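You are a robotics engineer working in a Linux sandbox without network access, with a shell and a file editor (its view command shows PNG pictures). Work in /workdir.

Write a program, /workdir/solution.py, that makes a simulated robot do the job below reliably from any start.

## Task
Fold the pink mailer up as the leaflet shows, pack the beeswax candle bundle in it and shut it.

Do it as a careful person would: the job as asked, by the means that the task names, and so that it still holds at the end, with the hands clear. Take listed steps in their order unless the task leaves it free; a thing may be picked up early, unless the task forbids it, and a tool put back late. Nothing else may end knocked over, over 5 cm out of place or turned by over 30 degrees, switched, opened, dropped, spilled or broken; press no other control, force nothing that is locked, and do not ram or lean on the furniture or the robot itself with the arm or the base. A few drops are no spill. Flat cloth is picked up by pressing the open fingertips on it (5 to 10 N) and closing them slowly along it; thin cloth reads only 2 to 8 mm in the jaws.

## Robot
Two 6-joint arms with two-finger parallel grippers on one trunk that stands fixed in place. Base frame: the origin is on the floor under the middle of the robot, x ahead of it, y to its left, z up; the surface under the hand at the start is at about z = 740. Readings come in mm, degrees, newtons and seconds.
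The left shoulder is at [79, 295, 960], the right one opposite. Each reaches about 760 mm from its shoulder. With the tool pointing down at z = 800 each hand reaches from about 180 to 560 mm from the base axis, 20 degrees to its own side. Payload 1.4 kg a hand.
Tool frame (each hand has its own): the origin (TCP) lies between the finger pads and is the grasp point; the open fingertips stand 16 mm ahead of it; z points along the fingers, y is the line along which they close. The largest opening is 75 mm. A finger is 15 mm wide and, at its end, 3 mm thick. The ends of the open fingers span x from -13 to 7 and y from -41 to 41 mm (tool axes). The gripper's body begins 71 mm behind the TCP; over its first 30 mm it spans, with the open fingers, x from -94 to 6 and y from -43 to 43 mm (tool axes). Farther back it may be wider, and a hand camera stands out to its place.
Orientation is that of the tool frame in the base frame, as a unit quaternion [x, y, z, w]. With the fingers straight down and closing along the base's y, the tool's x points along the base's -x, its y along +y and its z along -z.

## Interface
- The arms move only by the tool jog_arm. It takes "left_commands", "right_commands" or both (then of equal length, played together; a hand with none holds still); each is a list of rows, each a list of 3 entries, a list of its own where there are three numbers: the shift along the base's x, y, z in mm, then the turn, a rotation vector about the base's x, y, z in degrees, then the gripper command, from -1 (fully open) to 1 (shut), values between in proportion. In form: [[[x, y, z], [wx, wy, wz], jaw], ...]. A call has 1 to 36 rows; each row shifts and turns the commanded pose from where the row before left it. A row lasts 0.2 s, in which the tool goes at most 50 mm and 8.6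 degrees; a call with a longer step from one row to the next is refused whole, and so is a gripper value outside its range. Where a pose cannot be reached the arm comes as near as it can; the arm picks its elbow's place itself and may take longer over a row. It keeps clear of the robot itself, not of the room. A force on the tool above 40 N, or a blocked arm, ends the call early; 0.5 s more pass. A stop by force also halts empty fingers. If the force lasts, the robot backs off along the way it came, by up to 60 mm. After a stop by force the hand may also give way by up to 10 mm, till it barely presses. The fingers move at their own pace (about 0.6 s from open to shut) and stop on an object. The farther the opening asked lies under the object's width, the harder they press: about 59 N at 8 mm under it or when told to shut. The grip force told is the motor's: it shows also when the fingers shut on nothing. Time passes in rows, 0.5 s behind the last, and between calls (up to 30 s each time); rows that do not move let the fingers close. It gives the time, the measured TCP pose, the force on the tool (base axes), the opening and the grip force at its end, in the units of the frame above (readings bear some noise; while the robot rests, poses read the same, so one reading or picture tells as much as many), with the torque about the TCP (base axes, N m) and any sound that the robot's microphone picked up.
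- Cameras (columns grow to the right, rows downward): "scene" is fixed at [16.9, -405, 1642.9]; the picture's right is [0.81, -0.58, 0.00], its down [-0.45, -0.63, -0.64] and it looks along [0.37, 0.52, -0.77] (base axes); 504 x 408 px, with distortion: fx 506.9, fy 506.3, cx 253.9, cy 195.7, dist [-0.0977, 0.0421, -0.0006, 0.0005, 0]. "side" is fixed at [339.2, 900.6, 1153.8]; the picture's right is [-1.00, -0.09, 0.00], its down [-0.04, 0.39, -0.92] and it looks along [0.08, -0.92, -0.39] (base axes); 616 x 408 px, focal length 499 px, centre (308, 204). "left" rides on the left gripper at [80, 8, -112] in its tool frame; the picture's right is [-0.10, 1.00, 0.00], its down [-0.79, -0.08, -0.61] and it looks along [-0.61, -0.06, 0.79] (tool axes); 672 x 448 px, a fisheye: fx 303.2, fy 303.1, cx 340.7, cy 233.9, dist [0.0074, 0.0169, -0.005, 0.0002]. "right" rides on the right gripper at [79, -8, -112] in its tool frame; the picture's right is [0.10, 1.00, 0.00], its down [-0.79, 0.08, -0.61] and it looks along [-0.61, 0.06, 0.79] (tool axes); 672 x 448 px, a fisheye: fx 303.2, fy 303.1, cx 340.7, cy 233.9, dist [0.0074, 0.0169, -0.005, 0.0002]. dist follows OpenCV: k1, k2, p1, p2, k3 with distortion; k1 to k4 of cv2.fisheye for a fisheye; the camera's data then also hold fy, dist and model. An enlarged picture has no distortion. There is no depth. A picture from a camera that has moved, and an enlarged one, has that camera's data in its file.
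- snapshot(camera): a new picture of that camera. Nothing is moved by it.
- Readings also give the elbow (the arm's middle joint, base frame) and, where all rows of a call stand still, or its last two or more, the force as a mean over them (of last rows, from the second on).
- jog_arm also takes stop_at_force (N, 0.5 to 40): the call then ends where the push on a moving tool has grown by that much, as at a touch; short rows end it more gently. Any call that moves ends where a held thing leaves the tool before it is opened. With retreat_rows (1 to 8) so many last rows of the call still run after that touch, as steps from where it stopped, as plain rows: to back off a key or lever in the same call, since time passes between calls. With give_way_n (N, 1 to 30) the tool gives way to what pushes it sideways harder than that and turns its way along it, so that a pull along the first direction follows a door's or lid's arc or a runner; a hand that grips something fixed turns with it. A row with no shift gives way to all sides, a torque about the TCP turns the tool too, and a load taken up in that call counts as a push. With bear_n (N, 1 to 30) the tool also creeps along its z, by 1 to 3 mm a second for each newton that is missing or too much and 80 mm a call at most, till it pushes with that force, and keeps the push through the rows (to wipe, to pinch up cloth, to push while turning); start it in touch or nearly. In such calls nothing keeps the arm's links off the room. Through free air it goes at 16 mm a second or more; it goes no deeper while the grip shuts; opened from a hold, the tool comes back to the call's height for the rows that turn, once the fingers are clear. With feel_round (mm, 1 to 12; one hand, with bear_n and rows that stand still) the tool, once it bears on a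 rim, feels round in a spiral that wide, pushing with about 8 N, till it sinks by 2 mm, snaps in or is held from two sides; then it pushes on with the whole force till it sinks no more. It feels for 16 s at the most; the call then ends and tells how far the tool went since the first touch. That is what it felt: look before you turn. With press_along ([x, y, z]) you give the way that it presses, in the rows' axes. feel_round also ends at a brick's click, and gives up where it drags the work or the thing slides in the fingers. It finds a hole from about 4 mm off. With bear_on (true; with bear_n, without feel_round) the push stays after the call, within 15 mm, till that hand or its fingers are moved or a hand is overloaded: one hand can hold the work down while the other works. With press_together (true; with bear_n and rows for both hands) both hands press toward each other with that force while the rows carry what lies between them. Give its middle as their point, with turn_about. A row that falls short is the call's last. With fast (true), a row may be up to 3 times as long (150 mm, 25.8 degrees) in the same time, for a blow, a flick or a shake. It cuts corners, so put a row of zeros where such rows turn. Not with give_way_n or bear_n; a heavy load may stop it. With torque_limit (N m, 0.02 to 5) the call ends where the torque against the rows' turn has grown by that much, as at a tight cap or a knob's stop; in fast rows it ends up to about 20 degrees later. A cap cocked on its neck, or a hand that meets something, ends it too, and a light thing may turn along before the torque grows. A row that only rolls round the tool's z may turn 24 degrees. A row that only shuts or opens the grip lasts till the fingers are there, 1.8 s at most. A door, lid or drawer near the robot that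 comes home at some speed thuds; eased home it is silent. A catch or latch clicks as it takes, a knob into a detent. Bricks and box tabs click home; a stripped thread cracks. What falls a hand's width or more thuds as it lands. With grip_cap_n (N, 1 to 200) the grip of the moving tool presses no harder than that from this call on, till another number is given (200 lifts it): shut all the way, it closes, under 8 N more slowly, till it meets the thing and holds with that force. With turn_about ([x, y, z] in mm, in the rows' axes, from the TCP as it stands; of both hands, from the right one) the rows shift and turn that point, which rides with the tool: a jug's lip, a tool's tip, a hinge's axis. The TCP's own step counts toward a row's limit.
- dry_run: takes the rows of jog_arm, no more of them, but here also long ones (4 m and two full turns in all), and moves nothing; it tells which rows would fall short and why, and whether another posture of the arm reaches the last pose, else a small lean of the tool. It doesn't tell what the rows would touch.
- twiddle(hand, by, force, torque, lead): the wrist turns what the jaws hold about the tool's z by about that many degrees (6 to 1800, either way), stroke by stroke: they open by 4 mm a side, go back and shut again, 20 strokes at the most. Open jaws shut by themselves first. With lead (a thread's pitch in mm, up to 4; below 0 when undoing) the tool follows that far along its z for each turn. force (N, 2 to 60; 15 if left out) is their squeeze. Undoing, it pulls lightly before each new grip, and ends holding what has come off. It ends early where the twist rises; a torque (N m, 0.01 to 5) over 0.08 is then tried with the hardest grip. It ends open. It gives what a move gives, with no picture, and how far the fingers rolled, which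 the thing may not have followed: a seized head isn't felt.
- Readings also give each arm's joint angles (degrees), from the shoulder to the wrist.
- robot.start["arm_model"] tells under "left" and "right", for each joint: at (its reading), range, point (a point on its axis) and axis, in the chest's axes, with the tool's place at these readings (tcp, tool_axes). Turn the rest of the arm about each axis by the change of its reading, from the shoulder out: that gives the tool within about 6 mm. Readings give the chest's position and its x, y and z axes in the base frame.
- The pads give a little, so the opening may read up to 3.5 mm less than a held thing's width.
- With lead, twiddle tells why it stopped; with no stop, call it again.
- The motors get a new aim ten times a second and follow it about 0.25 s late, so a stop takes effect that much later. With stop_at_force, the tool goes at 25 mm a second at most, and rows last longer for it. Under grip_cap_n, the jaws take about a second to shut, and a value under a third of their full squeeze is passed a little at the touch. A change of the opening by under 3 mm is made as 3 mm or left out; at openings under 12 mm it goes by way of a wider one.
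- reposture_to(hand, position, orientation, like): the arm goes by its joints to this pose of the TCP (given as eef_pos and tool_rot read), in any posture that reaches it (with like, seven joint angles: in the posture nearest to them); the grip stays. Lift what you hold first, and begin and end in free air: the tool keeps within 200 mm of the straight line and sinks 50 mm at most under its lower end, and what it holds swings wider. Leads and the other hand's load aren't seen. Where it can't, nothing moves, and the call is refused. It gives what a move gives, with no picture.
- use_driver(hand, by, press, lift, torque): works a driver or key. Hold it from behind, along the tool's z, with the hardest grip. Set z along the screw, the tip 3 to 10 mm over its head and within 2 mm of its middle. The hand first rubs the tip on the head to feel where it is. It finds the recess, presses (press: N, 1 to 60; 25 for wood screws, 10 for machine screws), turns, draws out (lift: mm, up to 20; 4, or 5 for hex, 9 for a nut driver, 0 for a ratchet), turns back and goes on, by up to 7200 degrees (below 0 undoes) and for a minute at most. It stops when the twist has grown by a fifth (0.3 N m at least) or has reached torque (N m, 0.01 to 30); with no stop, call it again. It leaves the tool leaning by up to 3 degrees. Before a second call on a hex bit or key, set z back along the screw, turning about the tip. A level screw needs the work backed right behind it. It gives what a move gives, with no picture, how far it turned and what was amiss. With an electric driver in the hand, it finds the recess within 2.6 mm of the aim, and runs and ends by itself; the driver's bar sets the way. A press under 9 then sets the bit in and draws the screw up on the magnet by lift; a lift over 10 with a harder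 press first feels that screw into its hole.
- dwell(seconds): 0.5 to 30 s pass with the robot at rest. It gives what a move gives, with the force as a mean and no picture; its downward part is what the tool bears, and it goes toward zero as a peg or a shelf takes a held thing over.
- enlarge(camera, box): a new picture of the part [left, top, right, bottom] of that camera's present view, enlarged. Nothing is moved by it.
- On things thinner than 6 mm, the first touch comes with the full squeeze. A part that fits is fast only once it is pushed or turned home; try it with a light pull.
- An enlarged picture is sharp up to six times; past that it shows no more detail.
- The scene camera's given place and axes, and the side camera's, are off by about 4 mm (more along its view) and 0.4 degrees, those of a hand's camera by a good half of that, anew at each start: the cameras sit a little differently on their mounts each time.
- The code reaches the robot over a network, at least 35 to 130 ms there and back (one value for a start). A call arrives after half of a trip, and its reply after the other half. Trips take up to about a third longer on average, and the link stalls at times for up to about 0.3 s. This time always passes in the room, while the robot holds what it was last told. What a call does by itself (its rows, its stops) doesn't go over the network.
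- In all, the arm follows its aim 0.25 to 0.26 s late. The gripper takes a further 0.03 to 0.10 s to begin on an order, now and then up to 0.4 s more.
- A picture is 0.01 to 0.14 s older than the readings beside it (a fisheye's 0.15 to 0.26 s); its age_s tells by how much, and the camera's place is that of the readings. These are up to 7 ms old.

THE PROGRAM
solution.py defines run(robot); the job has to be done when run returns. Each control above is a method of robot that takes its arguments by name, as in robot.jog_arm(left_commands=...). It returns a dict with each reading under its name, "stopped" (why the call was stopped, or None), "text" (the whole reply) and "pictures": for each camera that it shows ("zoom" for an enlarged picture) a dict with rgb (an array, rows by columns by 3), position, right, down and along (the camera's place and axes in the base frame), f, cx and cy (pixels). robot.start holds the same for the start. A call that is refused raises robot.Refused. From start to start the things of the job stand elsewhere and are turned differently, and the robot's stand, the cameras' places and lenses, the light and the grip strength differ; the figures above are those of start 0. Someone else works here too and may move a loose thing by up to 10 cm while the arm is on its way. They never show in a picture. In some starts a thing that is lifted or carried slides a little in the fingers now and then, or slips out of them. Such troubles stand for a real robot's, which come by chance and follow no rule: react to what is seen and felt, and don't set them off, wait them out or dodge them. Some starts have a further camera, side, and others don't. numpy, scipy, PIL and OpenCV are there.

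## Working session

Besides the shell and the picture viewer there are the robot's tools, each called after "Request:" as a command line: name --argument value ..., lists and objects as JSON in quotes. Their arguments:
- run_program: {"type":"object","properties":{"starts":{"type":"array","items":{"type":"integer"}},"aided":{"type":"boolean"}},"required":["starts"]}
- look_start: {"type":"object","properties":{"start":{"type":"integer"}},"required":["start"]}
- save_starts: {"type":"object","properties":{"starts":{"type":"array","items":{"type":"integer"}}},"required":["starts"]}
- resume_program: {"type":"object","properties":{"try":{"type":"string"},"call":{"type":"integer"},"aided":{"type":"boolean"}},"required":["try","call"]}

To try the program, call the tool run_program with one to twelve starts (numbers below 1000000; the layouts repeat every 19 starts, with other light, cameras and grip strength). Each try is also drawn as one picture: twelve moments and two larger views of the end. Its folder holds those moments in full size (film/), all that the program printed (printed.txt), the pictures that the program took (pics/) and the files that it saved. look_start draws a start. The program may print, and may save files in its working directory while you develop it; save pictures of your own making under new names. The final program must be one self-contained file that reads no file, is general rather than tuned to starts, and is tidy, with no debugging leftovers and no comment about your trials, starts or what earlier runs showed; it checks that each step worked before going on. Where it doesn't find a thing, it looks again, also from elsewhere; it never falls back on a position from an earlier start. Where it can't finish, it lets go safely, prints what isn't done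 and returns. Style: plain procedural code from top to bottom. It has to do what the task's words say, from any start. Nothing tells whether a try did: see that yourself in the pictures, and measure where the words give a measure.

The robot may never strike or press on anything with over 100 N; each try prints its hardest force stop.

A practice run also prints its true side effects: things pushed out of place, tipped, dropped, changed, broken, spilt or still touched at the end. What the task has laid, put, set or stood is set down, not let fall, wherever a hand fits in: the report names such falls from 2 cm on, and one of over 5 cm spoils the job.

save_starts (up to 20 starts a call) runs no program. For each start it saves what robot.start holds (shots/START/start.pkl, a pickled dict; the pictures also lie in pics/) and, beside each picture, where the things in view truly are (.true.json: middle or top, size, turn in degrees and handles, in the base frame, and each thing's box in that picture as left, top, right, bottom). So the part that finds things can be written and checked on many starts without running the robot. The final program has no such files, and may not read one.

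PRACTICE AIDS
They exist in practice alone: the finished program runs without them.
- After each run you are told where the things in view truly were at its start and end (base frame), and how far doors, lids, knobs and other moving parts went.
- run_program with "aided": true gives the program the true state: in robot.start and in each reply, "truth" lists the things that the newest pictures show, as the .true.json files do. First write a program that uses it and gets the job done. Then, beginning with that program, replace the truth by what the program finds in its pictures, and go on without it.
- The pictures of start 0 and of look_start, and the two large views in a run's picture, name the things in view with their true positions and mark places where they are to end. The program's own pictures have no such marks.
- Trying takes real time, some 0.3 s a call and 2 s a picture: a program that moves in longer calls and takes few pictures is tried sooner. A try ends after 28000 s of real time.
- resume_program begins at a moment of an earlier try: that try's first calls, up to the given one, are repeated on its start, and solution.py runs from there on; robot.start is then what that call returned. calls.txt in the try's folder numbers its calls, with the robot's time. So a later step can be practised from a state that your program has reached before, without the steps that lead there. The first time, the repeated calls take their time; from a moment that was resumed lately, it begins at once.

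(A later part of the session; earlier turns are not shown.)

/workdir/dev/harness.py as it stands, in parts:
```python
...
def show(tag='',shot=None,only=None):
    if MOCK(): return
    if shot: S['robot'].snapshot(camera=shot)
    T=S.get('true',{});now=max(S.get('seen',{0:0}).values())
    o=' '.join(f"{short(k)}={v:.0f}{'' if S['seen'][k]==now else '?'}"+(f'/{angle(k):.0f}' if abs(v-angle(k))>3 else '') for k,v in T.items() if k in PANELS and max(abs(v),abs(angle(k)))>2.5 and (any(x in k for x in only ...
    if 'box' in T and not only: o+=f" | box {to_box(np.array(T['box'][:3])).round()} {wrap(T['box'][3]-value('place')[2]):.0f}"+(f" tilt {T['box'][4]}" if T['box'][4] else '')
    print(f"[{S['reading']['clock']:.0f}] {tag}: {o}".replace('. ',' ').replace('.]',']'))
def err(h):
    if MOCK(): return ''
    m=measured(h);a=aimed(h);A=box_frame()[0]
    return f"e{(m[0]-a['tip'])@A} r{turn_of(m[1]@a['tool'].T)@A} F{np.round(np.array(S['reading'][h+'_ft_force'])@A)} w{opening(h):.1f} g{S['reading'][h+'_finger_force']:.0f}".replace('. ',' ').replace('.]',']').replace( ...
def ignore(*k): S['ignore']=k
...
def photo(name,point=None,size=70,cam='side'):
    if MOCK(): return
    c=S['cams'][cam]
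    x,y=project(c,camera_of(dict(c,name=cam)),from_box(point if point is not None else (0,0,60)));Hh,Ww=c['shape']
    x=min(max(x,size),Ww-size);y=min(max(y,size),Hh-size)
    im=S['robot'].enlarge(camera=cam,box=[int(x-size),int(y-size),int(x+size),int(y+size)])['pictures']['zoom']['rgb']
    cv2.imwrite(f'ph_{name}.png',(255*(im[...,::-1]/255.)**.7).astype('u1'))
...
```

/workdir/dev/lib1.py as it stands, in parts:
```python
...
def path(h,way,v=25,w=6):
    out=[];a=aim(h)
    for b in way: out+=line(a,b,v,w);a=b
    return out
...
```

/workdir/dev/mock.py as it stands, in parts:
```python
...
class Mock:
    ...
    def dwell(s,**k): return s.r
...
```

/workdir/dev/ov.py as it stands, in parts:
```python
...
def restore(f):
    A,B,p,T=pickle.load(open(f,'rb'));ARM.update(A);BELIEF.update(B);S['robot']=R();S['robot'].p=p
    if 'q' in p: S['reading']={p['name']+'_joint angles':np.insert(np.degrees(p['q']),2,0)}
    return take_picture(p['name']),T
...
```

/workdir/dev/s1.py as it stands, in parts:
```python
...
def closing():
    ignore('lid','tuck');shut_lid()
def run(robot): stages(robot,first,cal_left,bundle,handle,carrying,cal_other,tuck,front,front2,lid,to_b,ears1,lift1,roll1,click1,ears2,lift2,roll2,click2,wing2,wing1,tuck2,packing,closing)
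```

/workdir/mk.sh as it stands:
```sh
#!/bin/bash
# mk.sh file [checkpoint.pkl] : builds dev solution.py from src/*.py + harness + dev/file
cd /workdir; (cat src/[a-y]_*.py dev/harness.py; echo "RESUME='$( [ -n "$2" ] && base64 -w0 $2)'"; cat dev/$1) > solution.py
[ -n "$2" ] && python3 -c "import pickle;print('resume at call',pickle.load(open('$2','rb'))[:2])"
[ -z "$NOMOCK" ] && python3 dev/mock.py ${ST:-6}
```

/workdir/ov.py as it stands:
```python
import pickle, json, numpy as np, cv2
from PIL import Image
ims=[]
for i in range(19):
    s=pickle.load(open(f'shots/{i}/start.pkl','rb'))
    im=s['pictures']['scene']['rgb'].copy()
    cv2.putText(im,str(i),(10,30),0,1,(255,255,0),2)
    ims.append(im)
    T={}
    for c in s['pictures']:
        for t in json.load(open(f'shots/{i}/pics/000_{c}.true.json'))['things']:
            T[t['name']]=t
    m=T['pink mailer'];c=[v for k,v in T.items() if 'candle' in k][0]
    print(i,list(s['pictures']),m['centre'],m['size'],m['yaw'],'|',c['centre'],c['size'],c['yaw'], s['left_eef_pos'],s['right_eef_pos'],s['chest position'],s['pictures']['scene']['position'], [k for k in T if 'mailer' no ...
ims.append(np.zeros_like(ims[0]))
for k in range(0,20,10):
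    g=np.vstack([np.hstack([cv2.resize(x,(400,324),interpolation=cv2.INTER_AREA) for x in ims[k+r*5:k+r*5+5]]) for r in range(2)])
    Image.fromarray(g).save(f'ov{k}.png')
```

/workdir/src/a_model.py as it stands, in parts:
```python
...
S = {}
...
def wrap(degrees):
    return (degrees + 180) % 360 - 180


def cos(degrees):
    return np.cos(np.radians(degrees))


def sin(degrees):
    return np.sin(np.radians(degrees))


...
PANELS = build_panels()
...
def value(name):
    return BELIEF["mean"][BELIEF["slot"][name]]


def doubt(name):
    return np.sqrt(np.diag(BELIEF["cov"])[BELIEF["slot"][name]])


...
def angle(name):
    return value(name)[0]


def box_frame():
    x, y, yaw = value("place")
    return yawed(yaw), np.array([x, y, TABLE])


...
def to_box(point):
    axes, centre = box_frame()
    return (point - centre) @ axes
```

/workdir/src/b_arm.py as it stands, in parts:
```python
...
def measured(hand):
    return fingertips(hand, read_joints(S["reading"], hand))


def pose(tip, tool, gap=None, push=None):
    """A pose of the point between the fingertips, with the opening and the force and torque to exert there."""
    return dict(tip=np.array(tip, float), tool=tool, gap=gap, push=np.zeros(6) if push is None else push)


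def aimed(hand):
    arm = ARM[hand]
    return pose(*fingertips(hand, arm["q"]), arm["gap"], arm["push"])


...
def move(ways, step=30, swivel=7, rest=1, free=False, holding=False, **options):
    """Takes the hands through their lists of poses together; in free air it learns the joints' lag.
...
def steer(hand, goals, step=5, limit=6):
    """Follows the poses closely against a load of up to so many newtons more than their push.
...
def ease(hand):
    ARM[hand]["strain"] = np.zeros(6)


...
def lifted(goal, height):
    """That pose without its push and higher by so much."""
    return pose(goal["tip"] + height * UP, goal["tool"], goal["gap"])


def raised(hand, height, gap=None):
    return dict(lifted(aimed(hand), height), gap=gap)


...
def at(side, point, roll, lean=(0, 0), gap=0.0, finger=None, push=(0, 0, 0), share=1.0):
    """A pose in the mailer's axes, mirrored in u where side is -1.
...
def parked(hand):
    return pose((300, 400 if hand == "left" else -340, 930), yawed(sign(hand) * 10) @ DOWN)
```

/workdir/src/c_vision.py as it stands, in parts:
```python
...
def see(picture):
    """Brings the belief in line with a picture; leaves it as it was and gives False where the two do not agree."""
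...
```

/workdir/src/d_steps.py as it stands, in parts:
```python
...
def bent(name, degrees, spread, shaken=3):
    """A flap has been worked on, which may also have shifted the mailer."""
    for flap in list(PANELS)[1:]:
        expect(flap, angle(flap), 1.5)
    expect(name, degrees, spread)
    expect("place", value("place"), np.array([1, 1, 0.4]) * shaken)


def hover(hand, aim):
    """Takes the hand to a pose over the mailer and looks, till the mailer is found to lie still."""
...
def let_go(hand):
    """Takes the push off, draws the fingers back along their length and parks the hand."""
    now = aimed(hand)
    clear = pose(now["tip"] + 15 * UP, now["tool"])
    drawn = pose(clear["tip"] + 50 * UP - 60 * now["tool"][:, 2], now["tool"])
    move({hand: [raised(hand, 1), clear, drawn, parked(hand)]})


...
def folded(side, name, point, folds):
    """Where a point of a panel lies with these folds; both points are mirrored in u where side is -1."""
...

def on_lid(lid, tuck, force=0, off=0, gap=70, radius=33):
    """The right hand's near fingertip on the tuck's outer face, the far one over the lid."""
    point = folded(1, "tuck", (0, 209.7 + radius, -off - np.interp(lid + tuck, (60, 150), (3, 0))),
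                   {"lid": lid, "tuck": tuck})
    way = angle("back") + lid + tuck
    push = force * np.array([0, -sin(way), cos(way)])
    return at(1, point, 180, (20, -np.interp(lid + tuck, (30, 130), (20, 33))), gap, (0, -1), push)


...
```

```bash
cd /workdir; python3 - <<'E'
s=open('src/d_steps.py').read()
a=s.index('def on_lid')
s=s[:a]+'''def behind_corner(u, v, z):
    return at(-1, (u, v, z), 120, (50, 0))


def back_stop():
    """Sets the left hand's fingers behind the mailer, so that it cannot slide away."""
    hover("left", lambda: behind_corner(130, 70, 75))
    move({"left": [behind_corner(115, 74, 45), behind_corner(85, 74, 36)]}, step=10, free=True)
    move({"left": [behind_corner(85, 59, 36)]}, step=4, rest=2)
    bent("back", angle("back"), 0)


def on_lid(lid, tuck, force=0, off=0, gap=70, radius=33):
    """The right hand's near fingertip on the tuck's outer face, the far one over the lid."""
    point = folded(1, "tuck", (-30, 209.7 + radius, -off - np.interp(lid + tuck, (60, 150), (3, 0))),
                   {"lid": lid, "tuck": tuck})
    way = angle("back") + lid + tuck
    push = force * np.array([0, -sin(way), cos(way)])
    return at(1, point, 180, (20, -np.interp(lid + tuck, (30, 130), (20, 33))), gap, (0, -1), push)


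def shut_lid():
    O=('lid','tuck','wing')
    move({"right": [at(1, (10, -35, 120), 180, (20, -20)), at(1, (20, 0, 230), 180, (25, -25), 70)]})
    back_stop();show('stop');print(err('left'))
    hover("right", lambda: lifted(on_lid(angle("lid"), angle("tuck"), off=12), 25))
    lid, tuck = angle("lid"), angle("tuck")
    move({"right": [on_lid(lid, tuck, off=12)]}, step=10, free=True)
    move({"right": [on_lid(lid, tuck + 2, 1)]}, step=5)
    place, stop = value("place").copy(), to_box(measured("left")[0])[1]
    for stage in ((5, 58, 2), (25, 64, 3), (42, 72, 3), (52, 85, 4), (56, 100, 4), (58, 113, 4), (68, 113, 4)):
        steer("right", [on_lid(*stage)], 7, 4)
        value("place")[:2] += (to_box(measured("left")[0])[1] - stop) * box_frame()[0][:2, 1]
        show(stage);print(err('right'),value('place')-place)
    photo('lid',(0,-50,60),60,'scene')
    for lean, gap, press in ((-20, 50, 0), (-5, 50, 3)):
        steer("right", [at(1, (-30, -48, 59), 180, (20, lean), gap, (0, -1), (0, 4, -press))], 5, 4)
        show(lean);print(err('right'))
    ease("right")
    move({"right": [at(1, (-30, -5, 53), 180, (20, 10), 60, (0, 1), (0, 0, -8))]}, step=4, swivel=3)
    show('pressed',only=O);print(err('right'))
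    S["robot"].dwell(seconds=6)
    move({"right": [raised("right", 1), raised("right", 60)]}, step=10, rest=3)
    show('free')
    let_go("left")
'''
open('src/d_steps.py','w').write(s)
s=open('dev/s1.py').read()
s=s.replace("ignore('lid','tuck');shut_lid()","ignore('lid','tuck');move({'left':[pose(measured('left')[0]+[0,30,60],aimed('left')['tool'])]});shut_lid()")
open('dev/s1.py','w').write(s)
E
./mk.sh s1.py runs/087_start6/ck_packing.pkl
```

```text
resume at call (422, 'packing')
mock ok 876
closing: l back 0 tip[-85 63 36]@[-93 55 46]; l left back ear 0 tip[-85 63 36]@[-93 55 46]; l left wing 5 tip[-85 59 51]@[-90 61 65]; l left outer 0 tip[-85 63 36]@[-96 54 50]; l left top 0 tip[-85 59 37]@[-96 50 51]; l left inner 2 tip[-85 59 37]@[-92 54 48]; r left wing 6 tip[-29 -35 58]@[-86 30 138]; hands 37 [440 93 776][348 35 798]
```

```bash
cd /workdir; sed -i 's/behind_corner(85, 59, 36)/behind_corner(85, 61, 34)/' src/d_steps.py; NOMOCK=1 ./mk.sh s1.py runs/087_start6/ck_packing.pkl
```

```text
resume at call (422, 'packing')
```

Request:
resume_program --try "runs/087_start6" --call 422 --aided true

```text
start 6: the program ran to its end; ended at 886 s after 54 calls; force stops 0; side effects: mailer flap is still touched; picture: runs/089_start6/film.png
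truly, at the start (base frame, mm): pink mailer middle [323.0, 268.0, 741.0], turned -90.0 degrees; beeswax candle bundle middle [485.0, -208.0, 757.0], turned -54.0 degrees; pink mailer inside top [327.0, 268.0, 743.0], turned -90.0 degrees; pink mailer front wall middle [244.0, 267.0, 741.0], turned to 0.0 degrees (shut 90.0, open 0.0); pink mailer left front ear middle [244.0, 383.0, 741.0], turned to -0.0 degrees (shut 90.0, open 0.0); pink mailer left outer wall middle [322.0, 389.0, 741.0], turned to -0.0 degrees (shut 90.0, open 0.0); pink mailer back wall middle [403.0, 268.0, 741.0], turned to -0.0 degrees (shut 90.0, open 0.0); pink mailer right front ear middle [246.0, 151.0, 741.0], turned to -0.0 degrees (shut 90.0, open 0.0); pink mailer left wall top middle [322.0, 418.0, 741.0], turned to 0.0 degrees (shut 90.0, open 0.0); pink mailer right outer wall middle [324.0, 146.0, 741.0], turned to -0.0 degrees (shut 90.0, open 0.0); pink mailer left back ear middle [400.0, 384.0, 741.0], turned to 0.0 degrees (shut 90.0, open 0.0); pink mailer left inner wall middle [322.0, 446.0, 741.0], turned to 0.0 degrees (shut 90.0, open 0.0); pink mailer right wall top middle [324.0, 117.0, 741.0], turned to 0.0 degrees (shut 90.0, open 0.0); pink mailer right back ear middle [402.0, 152.0, 741.0], turned to 0.0 degrees (shut 90.0, open 0.0); pink mailer right inner wall middle [324.0, 89.0, 741.0], turned to 0.0 degrees (shut 90.0, open 0.0); pink mailer lid middle [481.0, 269.0, 741.0], turned to -0.0 degrees (shut 90.0, open 0.0)
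truly, at the end (base frame, mm): pink mailer middle [354.0, -12.0, 741.0], turned -85.0 degrees; beeswax candle bundle middle [361.0, -5.0, 760.0], turned 92.0 degrees; pink mailer inside top [358.0, -11.0, 743.0], turned -85.0 degrees; pink mailer tuck flap middle [363.0, -11.0, 905.0], turned to 45.2 degrees (shut 90.0, open 0.0); pink mailer lid middle [395.0, -8.0, 843.0], turned to 14.8 degrees (shut 90.0, open 0.0); pink mailer left lid wing middle [370.0, 75.0, 840.0], turned to 88.0 degrees (shut 90.0, open 0.0); pink mailer left wall top middle [346.0, 81.0, 793.0], turned to 85.2 degrees (shut 90.0, open 0.0); pink mailer left inner wall middle [347.0, 77.0, 768.0], turned to 94.0 degrees (shut 90.0, open 0.0); pink mailer back wall middle [408.0, -7.0, 767.0], turned to 89.7 degrees (shut 90.0, open 0.0); pink mailer left outer wall middle [346.0, 84.0, 767.0], turned to 89.5 degrees (shut 90.0, open 0.0); pink mailer right lid wing middle [384.0, -95.0, 840.0], turned to 87.6 degrees (shut 90.0, open 0.0); pink mailer front wall middle [300.0, -16.0, 767.0], turned to 89.7 degrees (shut 90.0, open 0.0); pink mailer right wall top middle [362.0, -104.0, 793.0], turned to 85.6 degrees (shut 90.0, open 0.0); pink mailer right inner wall middle [361.0, -100.0, 768.0], turned to 93.6 degrees (shut 90.0, open 0.0); pink mailer right back ear middle [392.0, -101.0, 766.0], turned to 89.5 degrees (shut 90.0, open 0.0); pink mailer right outer wall middle [362.0, -107.0, 767.0], turned to 89.4 degrees (shut 90.0, open 0.0)
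truly, parts that move: pink mailer front wall turns from 90 (shut) to 0 (open) degrees: 0 at the start, 0 to 89.7 on the way, 89.7 at the end; pink mailer left front ear turns from 90 (shut) to 0 (open) degrees: -0 at the start, -0 to -0 on the way, -0 at the end; pink mailer left outer wall turns from 90 (shut) to 0 (open) degrees: -0 at the start, -0 to 90.1 on the way, 89.5 at the end; pink mailer back wall turns from 90 (shut) to 0 (open) degrees: -0 at the start, -0 to 91.5 on the way, 89.7 at the end; pink mailer right front ear turns from 90 (shut) to 0 (open) degrees: -0 at the start, -0 to 89.5 on the way, 89.5 at the end; pink mailer left wall top turns from 90 (shut) to 0 (open) degrees: 0 at the start, 0 to 85.2 on the way, 85.2 at the end; pink mailer right outer wall turns from 90 (shut) to 0 (open) degrees: -0 at the start, -0 to 89.5 on the way, 89.4 at the end; pink mailer left back ear turns from 90 (shut) to 0 (open) degrees: 0 at the start, 0 to 89.5 on the way, 89.5 at the end
[832] stop: lid=-16 lw=88 rw=88 tu=48 | box [3 2 1] 0
e[-1.2 2.6 0.4] r[ 0.5 -0.1 0.1] F[-1 6 -2] w0.0 g44
[844] (5, 58, 2): lid=6/-17 lw=88 rw=88 tu=56/47 | box [4 1 1] 1
e[ 0.9 -2.2 -2.9] r[-0.3 -0.2 -0 ] F[-4 6 1] w69.8 g0 [-0.2 -0.   0. ]
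[849] (25, 64, 3): lid=23/-17 lw=88 rw=88 tu=65/47 | box [4 2 1] 1
e[ 0.2 2 -0.1] r[ 0.4 -0.1 -0.1] F[-4 4 2] w69.8 g0 [-0.5 -0.   0. ]
[854] (42, 72, 3): lid=43/-17 lw=88 rw=88 tu=73/47 | box [4 2 1] 1
e[ 1.1 -0.4 -1.6] r[-0.1 0 -0.1] F[-2 3 2] w69.8 g0 [-1. -0.  0.]
[858] (52, 85, 4): lid=54/-17 lw=88 rw=88 tu=84/47 | box [3 1 1] 0
e[ 0.6 -1.9 -1.1] r[-0.2 -0.6 0.1] F[ 1 -2 4] w70.1 g0 [0.1 0.  0. ]
[859] (56, 100, 4): lid=60/-17 lw=88 rw=88 tu=93/47 | box [2 1 1] 1
e[ 1.4 0.6 -0.7] r[ 0.1 -0 -0.1] F[ 2 -5 4] w70.1 g1 [5.6 0.2 0. ]
[861] (58, 113, 4): lid=60/-17 lw=88 rw=88 tu=110/47 | box [2 4 1] 2
e[-1.9 0.8 1.3] r[-0  0.3 0.3] F[ 6 -8 4] w70.1 g1 [8.1 0.3 0. ]
[863] (68, 113, 4): lid=32/-17 lw=88 rw=88 tu=60/47 | box [3 6 1] 4
e[-9.5 13.3 10.4] r[ 2.6 2.6 -0.1] F[-1 1 2] w69.8 g0 [8.9 0.3 0. ]
[867] -20: lid=35/-17 lw=88 rw=88 tu=57/47 | box [2 4 1] 3
e[-7.6 22.2 20.8] r[ 5.8 1.9 -1.6] F[ 5 -3 7] w50.9 g5
[869] -5: lid=21/-17 lw=88 rw=88 tu=72/47 | box [2 4 1] 3
e[-15.5 34.7 20.3] r[ 8.5 3.2 -0.3] F[ 3 -3 8] w50.9 g5
[871] pressed: lid=16/-17 lw=88 rw=88 tu=70/47
e[-14  45.5 22.1] r[11.1 2.2 -0.4] F[ 2 -3 13] w60.5 g4
  !! 880.5 ['stopped in row 9 (right hand): the held thing left the tool; the commanded pose is now the measured one']
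[882] free: lid=15/-17 lw=88 rw=88 tu=45 | box [ 18 -40   1] 3
[886] end: lid=15/-17 lw=88 rw=88 tu=45 | box [ 18 -40   1] 3
== closing call 476
```

```bash
cd /workdir
python3 - <<'E'
s=open('src/d_steps.py').read()
s=s.replace("at(-1, (u, v, z), 120, (50, 0))","at(-1, (u, v, z), 95, (50, 0), push=(0, -force, 0))").replace("def behind_corner(u, v, z):","def behind_corner(u, v, z, force=0):")
s=s.replace("behind_corner(115, 74, 45), behind_corner(85, 74, 36)","behind_corner(110, 74, 42), behind_corner(74, 74, 30)").replace("behind_corner(85, 61, 34)","behind_corner(74, 60, 30)")
a=s.index('def on_lid')
s=s[:a]+'''def on_lid(lid, tuck, force=0, press=0, off=0):
    """The right hand's near fingertip on the tuck's outer face; the far one is over the lid and may press on it."""
    point = folded(1, "tuck", (-40, 243, -off - np.interp(lid + tuck, (60, 150), (3, 0))), {"lid": lid, "tuck": tuck})
    way = angle("back") + lid + tuck
    lean = lid - np.degrees(np.arccos((33 * sin(tuck) + 2.5) / 46)) if press else 20
    goal = at(1, point, 180, (20, -lean), 46, (0, -1), (0, -force * sin(way), force * cos(way)))
    goal["push"] += at(1, point, 180, (20, -lean), 46, (0, 1), (0, -press * cos(lid), -press * sin(lid)))["push"]
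    return goal


def atop_lid(lid, lean, press):
    """The right hand's far fingertip on the lid."""
    return at(1, folded(1, "lid", (-40, 170, -2), {"lid": lid}), 180, (20, lean), 46, (0, 1), (0, 0, -press))


def shut_lid():
    O=('lid','tuck','wing')
    move({"right": [at(1, (10, -35, 120), 180, (20, -20)), at(1, (20, 0, 230), 180, (25, -25), 46)]})
    back_stop();show('stop');print(err('left'))
    hover("right", lambda: lifted(on_lid(angle("lid"), angle("tuck"), off=12), 25))
    lid, tuck = angle("lid"), angle("tuck")
    move({"right": [on_lid(lid, tuck, off=12)]}, step=10, free=True)
    move({"right": [on_lid(lid, tuck + 2, 1)]}, step=5)
    place, stop, backing = value("place").copy(), to_box(measured("left")[0])[1], aimed("left")
    for *stage, back in ((25, 64, 3, 0, 0), (42, 72, 3, 0, 0), (52, 85, 4, 0, 0), (56, 100, 5, 0, 2), (58, 113, 6, 1, 4),
                         (64, 113, 6, 3, 4), (72, 111, 6, 3, 4)):
        move({"left": [dict(backing, push=behind_corner(0, 0, 0, back)["push"])]}, rest=0)
        steer("right", [on_lid(*stage)], 7, 4)
        value("place")[:2] += (to_box(measured("left")[0])[1] - stop) * box_frame()[0][:2, 1]
        show(stage);print(err('right'),value('place')-place)
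    photo('lid',(0,-50,60),60,'scene')
    move({"left": [backing], "right": [atop_lid(73, -15, 5)]}, rest=0)
    ease("right")
    move({"right": [atop_lid(76, 0, 6)]}, swivel=4);show('turned');print(err('right'))
    move({"right": [atop_lid(91, 8, 10)]}, step=4, swivel=3)
    show('pressed');print(err('right'))
    S["robot"].dwell(seconds=6)
    move({"right": [raised("right", 1), raised("right", 60)]}, step=10, rest=3)
    show('free')
    move({"left": [behind_corner(80, 74, 32), behind_corner(130, 74, 75), parked("left")]})
    move({"right": [parked("right")]});S["robot"].dwell(seconds=20)
'''
open('src/d_steps.py','w').write(s)
E
./mk.sh s1.py runs/087_start6/ck_packing.pkl
```

```text
resume at call (422, 'packing')
mock ok 883
closing: l back 0 tip[-74 60 30]@[-84 54 38]; l left back ear 0 tip[-74 60 30]@[-92 55 35]; l left wing 4 tip[-74 60 30]@[-89 53 55]; l left outer 0 tip[-74 60 30]@[-97 55 38]; l left top 1 tip[-74 60 30]@[-89 53 55]; l left inner 1 tip[-74 60 30]@[-88 53 52]; r front 6 tip[-38 -24 63]@[-31 -55 58]; hands 38 [441 82 770][349 45 798]
```

Request:
resume_program --try "runs/087_start6" --call 422 --aided true

```text
start 6: the program ran to its end; ended at 914 s after 60 calls; force stops 0; side effects: none; picture: runs/090_start6/film.png
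truly, at the start (base frame, mm): pink mailer middle [323.0, 268.0, 741.0], turned -90.0 degrees; beeswax candle bundle middle [485.0, -208.0, 757.0], turned -54.0 degrees; pink mailer inside top [327.0, 268.0, 743.0], turned -90.0 degrees; pink mailer front wall middle [244.0, 267.0, 741.0], turned to 0.0 degrees (shut 90.0, open 0.0); pink mailer left front ear middle [244.0, 383.0, 741.0], turned to -0.0 degrees (shut 90.0, open 0.0); pink mailer left outer wall middle [322.0, 389.0, 741.0], turned to -0.0 degrees (shut 90.0, open 0.0); pink mailer back wall middle [403.0, 268.0, 741.0], turned to -0.0 degrees (shut 90.0, open 0.0); pink mailer right front ear middle [246.0, 151.0, 741.0], turned to -0.0 degrees (shut 90.0, open 0.0); pink mailer left wall top middle [322.0, 418.0, 741.0], turned to 0.0 degrees (shut 90.0, open 0.0); pink mailer right outer wall middle [324.0, 146.0, 741.0], turned to -0.0 degrees (shut 90.0, open 0.0); pink mailer left back ear middle [400.0, 384.0, 741.0], turned to 0.0 degrees (shut 90.0, open 0.0); pink mailer left inner wall middle [322.0, 446.0, 741.0], turned to 0.0 degrees (shut 90.0, open 0.0); pink mailer right wall top middle [324.0, 117.0, 741.0], turned to 0.0 degrees (shut 90.0, open 0.0); pink mailer right back ear middle [402.0, 152.0, 741.0], turned to 0.0 degrees (shut 90.0, open 0.0); pink mailer right inner wall middle [324.0, 89.0, 741.0], turned to 0.0 degrees (shut 90.0, open 0.0); pink mailer lid middle [481.0, 269.0, 741.0], turned to -0.0 degrees (shut 90.0, open 0.0)
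truly, at the end (base frame, mm): pink mailer middle [387.0, 5.0, 741.0], turned -86.0 degrees; beeswax candle bundle middle [395.0, 12.0, 760.0], turned 92.0 degrees; pink mailer inside top [391.0, 5.0, 743.0], turned -86.0 degrees; pink mailer right wall top middle [394.0, -87.0, 793.0], turned to 85.6 degrees (shut 90.0, open 0.0); pink mailer right front ear middle [363.0, -89.0, 766.0], turned to 89.5 degrees (shut 90.0, open 0.0); pink mailer right outer wall middle [394.0, -91.0, 767.0], turned to 89.5 degrees (shut 90.0, open 0.0); pink mailer right inner wall middle [393.0, -84.0, 768.0], turned to 93.6 degrees (shut 90.0, open 0.0); pink mailer right lid wing middle [393.0, -80.0, 772.0], turned to 88.8 degrees (shut 90.0, open 0.0); pink mailer right back ear middle [424.0, -85.0, 765.0], turned to 89.5 degrees (shut 90.0, open 0.0); pink mailer left wall top middle [381.0, 98.0, 793.0], turned to 85.2 degrees (shut 90.0, open 0.0); pink mailer left outer wall middle [381.0, 101.0, 767.0], turned to 89.5 degrees (shut 90.0, open 0.0); pink mailer left inner wall middle [381.0, 94.0, 768.0], turned to 94.0 degrees (shut 90.0, open 0.0); pink mailer left lid wing middle [381.0, 90.0, 772.0], turned to 88.8 degrees (shut 90.0, open 0.0); pink mailer front wall middle [333.0, 1.0, 767.0], turned to 89.2 degrees (shut 90.0, open 0.0); pink mailer tuck flap middle [336.0, 1.0, 766.0], turned to 88.3 degrees (shut 90.0, open 0.0); pink mailer lid middle [388.0, 5.0, 790.0], turned to 91.2 degrees (shut 90.0, open 0.0)
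truly, parts that move: pink mailer front wall turns from 90 (shut) to 0 (open) degrees: 0 at the start, 0 to 89.7 on the way, 89.2 at the end; pink mailer left front ear turns from 90 (shut) to 0 (open) degrees: -0 at the start, -0 to -0 on the way, -0 at the end; pink mailer left outer wall turns from 90 (shut) to 0 (open) degrees: -0 at the start, -0 to 89.5 on the way, 89.5 at the end; pink mailer back wall turns from 90 (shut) to 0 (open) degrees: -0 at the start, -0 to 91.5 on the way, 91.3 at the end; pink mailer right front ear turns from 90 (shut) to 0 (open) degrees: -0 at the start, -0 to 89.5 on the way, 89.5 at the end; pink mailer left wall top turns from 90 (shut) to 0 (open) degrees: 0 at the start, 0 to 85.2 on the way, 85.2 at the end; pink mailer right outer wall turns from 90 (shut) to 0 (open) degrees: -0 at the start, -0 to 89.5 on the way, 89.5 at the end; pink mailer left back ear turns from 90 (shut) to 0 (open) degrees: 0 at the start, 0 to 89.5 on the way, 89.5 at the end
[832] stop: lid=-16 lw=88 rw=88 tu=48 | box [3 2 1] 1
e[-0.9 3.3 0.2] r[0.5 0.1 0.2] F[ 0 6 -2] w0.0 g44
[850] [25, 64, 3, 0]: lid=19/-17 lw=88 rw=88 tu=72/48 | box [3 2 1] 1
e[-2.6 1.1 0.6] r[0.5 0.8 0.3] F[-5 5 1] w45.8 g0 [0.1 0.  0. ]
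[856] [42, 72, 3, 0]: lid=37/-17 lw=88 rw=88 tu=79/48 | box [3 2 1] 1
e[-1.3 1  0.9] r[ 0.3 0.3 -0.1] F[-5 3 3] w45.8 g0 [-0.6 -0.   0. ]
[860] [52, 85, 4, 0]: lid=48/-17 lw=88 rw=88 tu=90/48 | box [3 3 1] 1
e[0.4 0.8 0.8] r[ 0.1 0.1 -0.1] F[ 0 -1 3] w46.1 g0 [-0.6 -0.   0. ]
[862] [56, 100, 5, 0]: lid=51/-17 lw=88 rw=88 tu=106/48 | box [3 3 1] 1
e[0.6 3.7 3.4] r[ 0.6 0.1 -0 ] F[-2 -3 5] w46.1 g1 [-0.6 -0.   0. ]
[865] [58, 113, 6, 1]: lid=55/-17 lw=88 rw=88 tu=119/48 | box [3 5 1] 2
e[0.8 3.8 1.9] r[ 0.9 0.2 -0.3] F[ 5 -7 2] w46.1 g1 [-1.9 -0.1  0. ]
[867] [64, 113, 6, 3]: lid=61/-17 lw=88 rw=88 tu=117/48 | box [3 5 1] 2
e[0.3 2.5 0.4] r[ 0.6 -0.2 0.4] F[-3 1 3] w46.3 g2 [-1.9 -0.1  0. ]
[870] [72, 111, 6, 3]: lid=68/-17 lw=88 rw=88 tu=117/48 | box [3 5 1] 2
e[-1.8 1.7 1.7] r[ 0.1 0.3 -0.2] F[-3 3 1] w46.3 g2 [-2.3 -0.1  0. ]
  !! 873.2 ['stopped in row 5 (right hand): the held thing left the tool; the commanded pose is now the measured one']
[874] turned: lid=74/-17 lw=88 rw=88 tu=101/48 | box [1 5 1] 2
e[ 2.2 3.8 -3.6] r[ 0.9 -0.5 -0.2] F[ 2 -1 2] w46.1 g1
[876] pressed: lid=91/-17 lw=89 rw=89 tu=88/48 | box [1 5 1] 2
e[ 2.4 3.7 -4.9] r[ 0.8 -0.7 -0.2] F[ 3 -5 8] w45.8 g0
[885] free: lid=91/-17 lw=89 rw=89 tu=88/48 | box [1 5 1] 2
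[893] end: lid=91/-17 lw=89 rw=89 tu=88/48 | box [1 5 1] 2
== closing call 482
```

View /workdir/runs/090_start6/film.png

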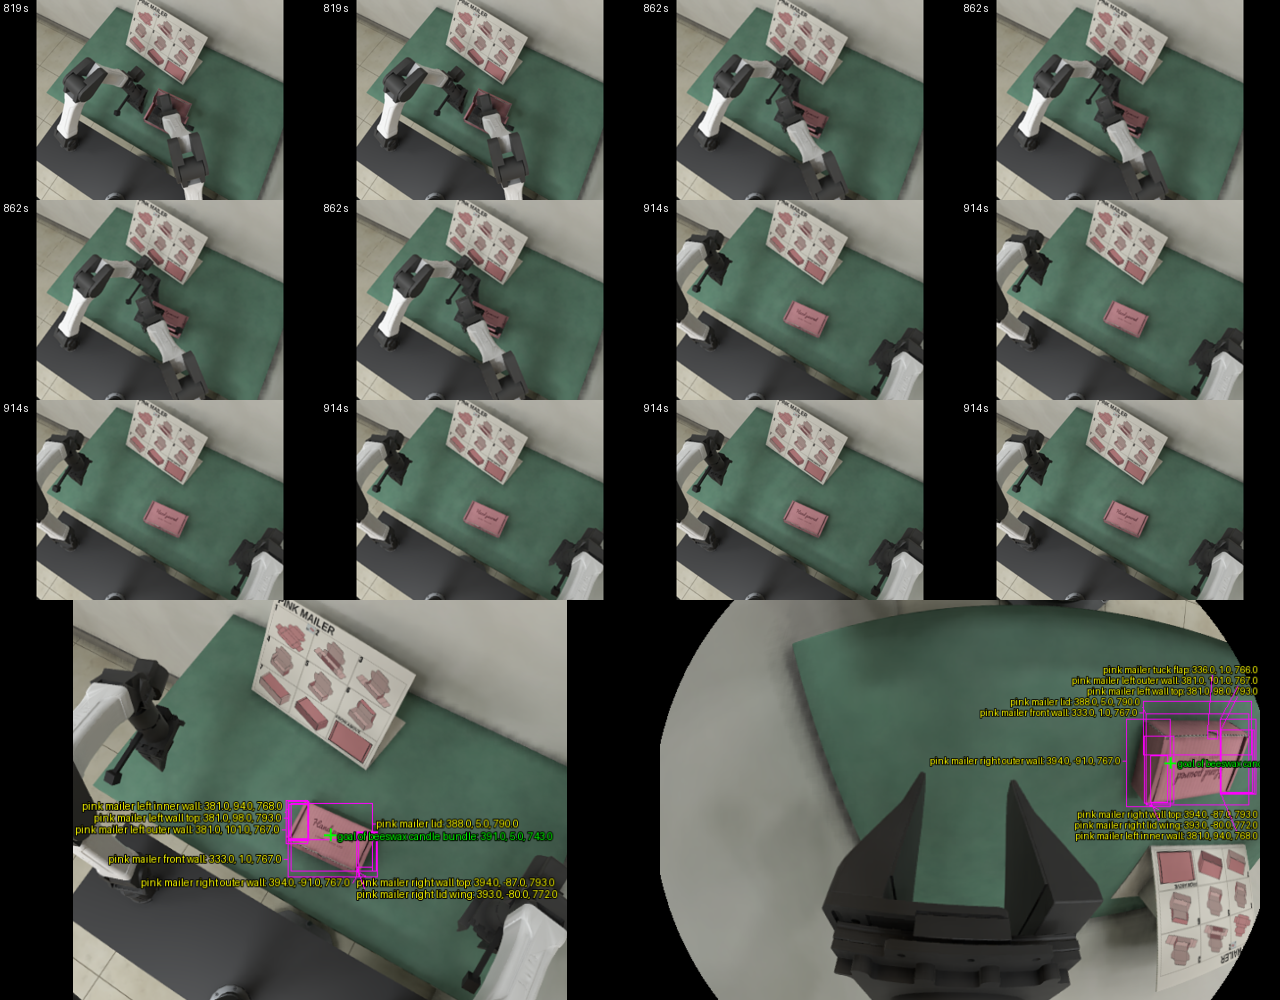

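```bash
cd /workdir; cp -r src src_090
ls runs/*/see_*.pkl | wc -l; cat dev/ov.py
```

```text
246
# ov.py out.png true|belief scale files... : overlays of dumped looks
import sys;sys.path.insert(0,'/workdir/dev')
from vtest import *
def restore(f):
    A,B,p,T=pickle.load(open(f,'rb'));ARM.update(A);BELIEF.update(B);S['robot']=R();S['robot'].p=p
    if 'q' in p: S['reading']={p['name']+'_joint angles':np.insert(np.degrees(p['q']),2,0)}
    return take_picture(p['name']),T
def to_truth(T,place=True):
    for k,v in T.items():
        if k in PANELS: value(k)[:]=v
    if place: value('place')[:]=T['box'][0],T['box'][1],T['box'][3]
if __name__=='__main__':
    ims=[]
    for f in sys.argv[4:]:
        pic,T=restore(f)
        if sys.argv[2]=='true': to_truth(T)
        pic['rgb']=(255*(pic['rgb']/255.)**.7).astype('u1');ims.append(overlay(pic,float(sys.argv[3])))
    H=max(i.shape[0] for i in ims);W=max(i.shape[1] for i in ims);ims=[cv2.copyMakeBorder(i,0,H-i.shape[0],0,W-i.shape[1],0) for i in ims]
    if len(ims)%2 and len(ims)>1: ims.append(ims[0]*0)
    cv2.imwrite(sys.argv[1],np.vstack([np.hstack(ims[k:k+2]) for k in range(0,len(ims),2)]))
```

```bash
cd /workdir; cat > dev/ve.py <<'E'
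# ve.py [-v] globs : fit dumped looks, report errors against truth
import sys;sys.path.insert(0,'/workdir/dev')
from ov import *
from multiprocessing import Pool
def short(k): return 'lid' if k=='lid' else ''.join(w[0] for w in k.split())+('' if ' ' in k else k[1])
def one(f):
    pic,T=restore(f);b={k:(angle(k),doubt(k)[0]) for k in list(PANELS)[1:]};t=time.time();ok=see(pic)
    e=to_box(np.array(T['box'][:3]))[:2];y=wrap(T['box'][3]-value('place')[2])
    bad=[f"{short(k)} {T[k]:.0f}:{b[k][0]:.0f}({b[k][1]:.0f})>{angle(k):.0f}({doubt(k)[0]:.0f})" for k in b if k in T and abs(angle(k)-T[k])>4.5]
    return f,ok,np.array(S['votes']).round(),e.round(),round(y,1),bad,[abs(angle(k)-T[k]) for k in b if k in T and b[k][1]>3.5],time.time()-t,pic['name']
if __name__=='__main__':
    F=[f for g in sys.argv[1:] for f in sorted(glob.glob(g))]
    with Pool(2) as p: R_=p.map(one,F)
    for r in R_:
        if not r[1] or r[5] or abs(r[3]).max()>6 or abs(r[4])>2: print(r[0][5:].replace('_start','s').replace('see_','')[:-4],r[8][0],'' if r[1] else 'FAIL',*r[2:5],'; '.join(r[5]))
    E=np.array(sum((r[6] for r in R_),[]));print(len(R_),'looks, failed',sum(not r[1] for r in R_),'fold err median',np.median(E).round(1),'>5:',(E>5).sum(),'>10:',(E>10).sum(),'of',len(E),'time',round(np.mean([r[7] for r in R_]),2))
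E
for d in runs/0[5-9]*; do echo -n "$(basename $d):$(ls $d/see_* 2>/dev/null | wc -l) "; done; echo; OMP_NUM_THREADS=1 python3 dev/ve.py 'runs/058*/see*' 'runs/065*/see*' 'runs/070*/see*' 'runs/08*/see*' 'runs/090*/see*'
```

```text
050_start6:10 051_start6:21 052_start6:6 053_start6:11 054_start6:10 055_start6:5 056_start6:6 057_start6:8 058_start6:23 059_start6:1 060_start6:10 061_start6:3 062_start6:9 063_start6:12 064_start6:3 065_start6:21 066_start6:8 067_start6:4 068_start6:9 069_start6:3 070_start6:12 071_start6:2 072_start6:2 073_start6:1 074_start6:0 075_start6:0 076_start6:0 077_start6:3 078_start6:2 079_start6:0 080_start6:1 081_start6:14 082_start6:6 083_start6:8 084_start6:3 085_start6:0 086_start6:0 087_start6:4 088_start6:1 089_start6:2 090_start6:2 
065s6/026 l  [86. 17.] [ 1. -1.] -0.5 lfe -13:-6(4)>-6(4); rfe -13:-6(4)>-6(4)
065s6/028 l  [87.  3.] [ 8. -2.] -0.2 
065s6/029 r  [106.   4.] [ 7. -3.] -0.4 
065s6/032 l  [100.   6.] [ 6. -1.] 0.3 lbe -1:-7(6)>-7(6); rbe -1:-7(6)>-7(6)
065s6/033 l FAIL [49. 15.] [ 7. -1.] 0.3 
065s6/034 l  [53. 11.] [ 6. -1.] 0.2 ro 0:0(12)>5(3)
065s6/036 l FAIL [52. 17.] [ 2. -3.] 0.3 
065s6/037 l  [63.  5.] [7. 3.] 0.6 
065s6/039 r FAIL [67. 32.] [5. 3.] 0.5 ba 67:78(1)>78(1); rw 9:14(1)>14(1)
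070s6/042 r  [75. 21.] [4. 1.] 0.2 rw 24:15(2)>15(2)
070s6/044 r  [129.   1.] [4. 2.] 0.3 fr 82:87(2)>87(1)
080s6/050 r  [98. -0.] [3. 3.] 0.1 rt 75:90(3)>89(3); ri 104:90(3)>90(3)
081s6/051 r FAIL [98. 41.] [4. 4.] 0.2 ba 88:82(1)>82(1); rt 86:75(1)>75(1); ri 94:104(1)>104(1)
081s6/057 l  [150.   8.] [3. 1.] -0.2 lt 17:4(4)>8(3); li 1:4(4)>9(3)
081s6/061 l FAIL [89. 37.] [1. 1.] -0.7 lw 13:90(8)>90(8)
081s6/064 r FAIL [67. 39.] [3. 2.] 0.8 rw 13:90(8)>90(8)
082s6/062 l FAIL [95. 36.] [1. 2.] -1.2 tu -6:3(2)>3(2); lw 32:90(8)>90(8)
082s6/065 r  [116.   2.] [1. 0.] -0.2 rw 82:90(8)>89(8)
083s6/062 l  [137.  -0.] [2. 1.] -0.1 tu -6:3(2)>1(2)
087s6/069 r FAIL [ 22. 136.] [ 4. 39.] 1.2 
087s6/070 r FAIL [111.  66.] [ 4. 39.] 1.2 
97 looks, failed 9 fold err median 1.0 >5: 10 >10: 3 of 81 time 0.21
```

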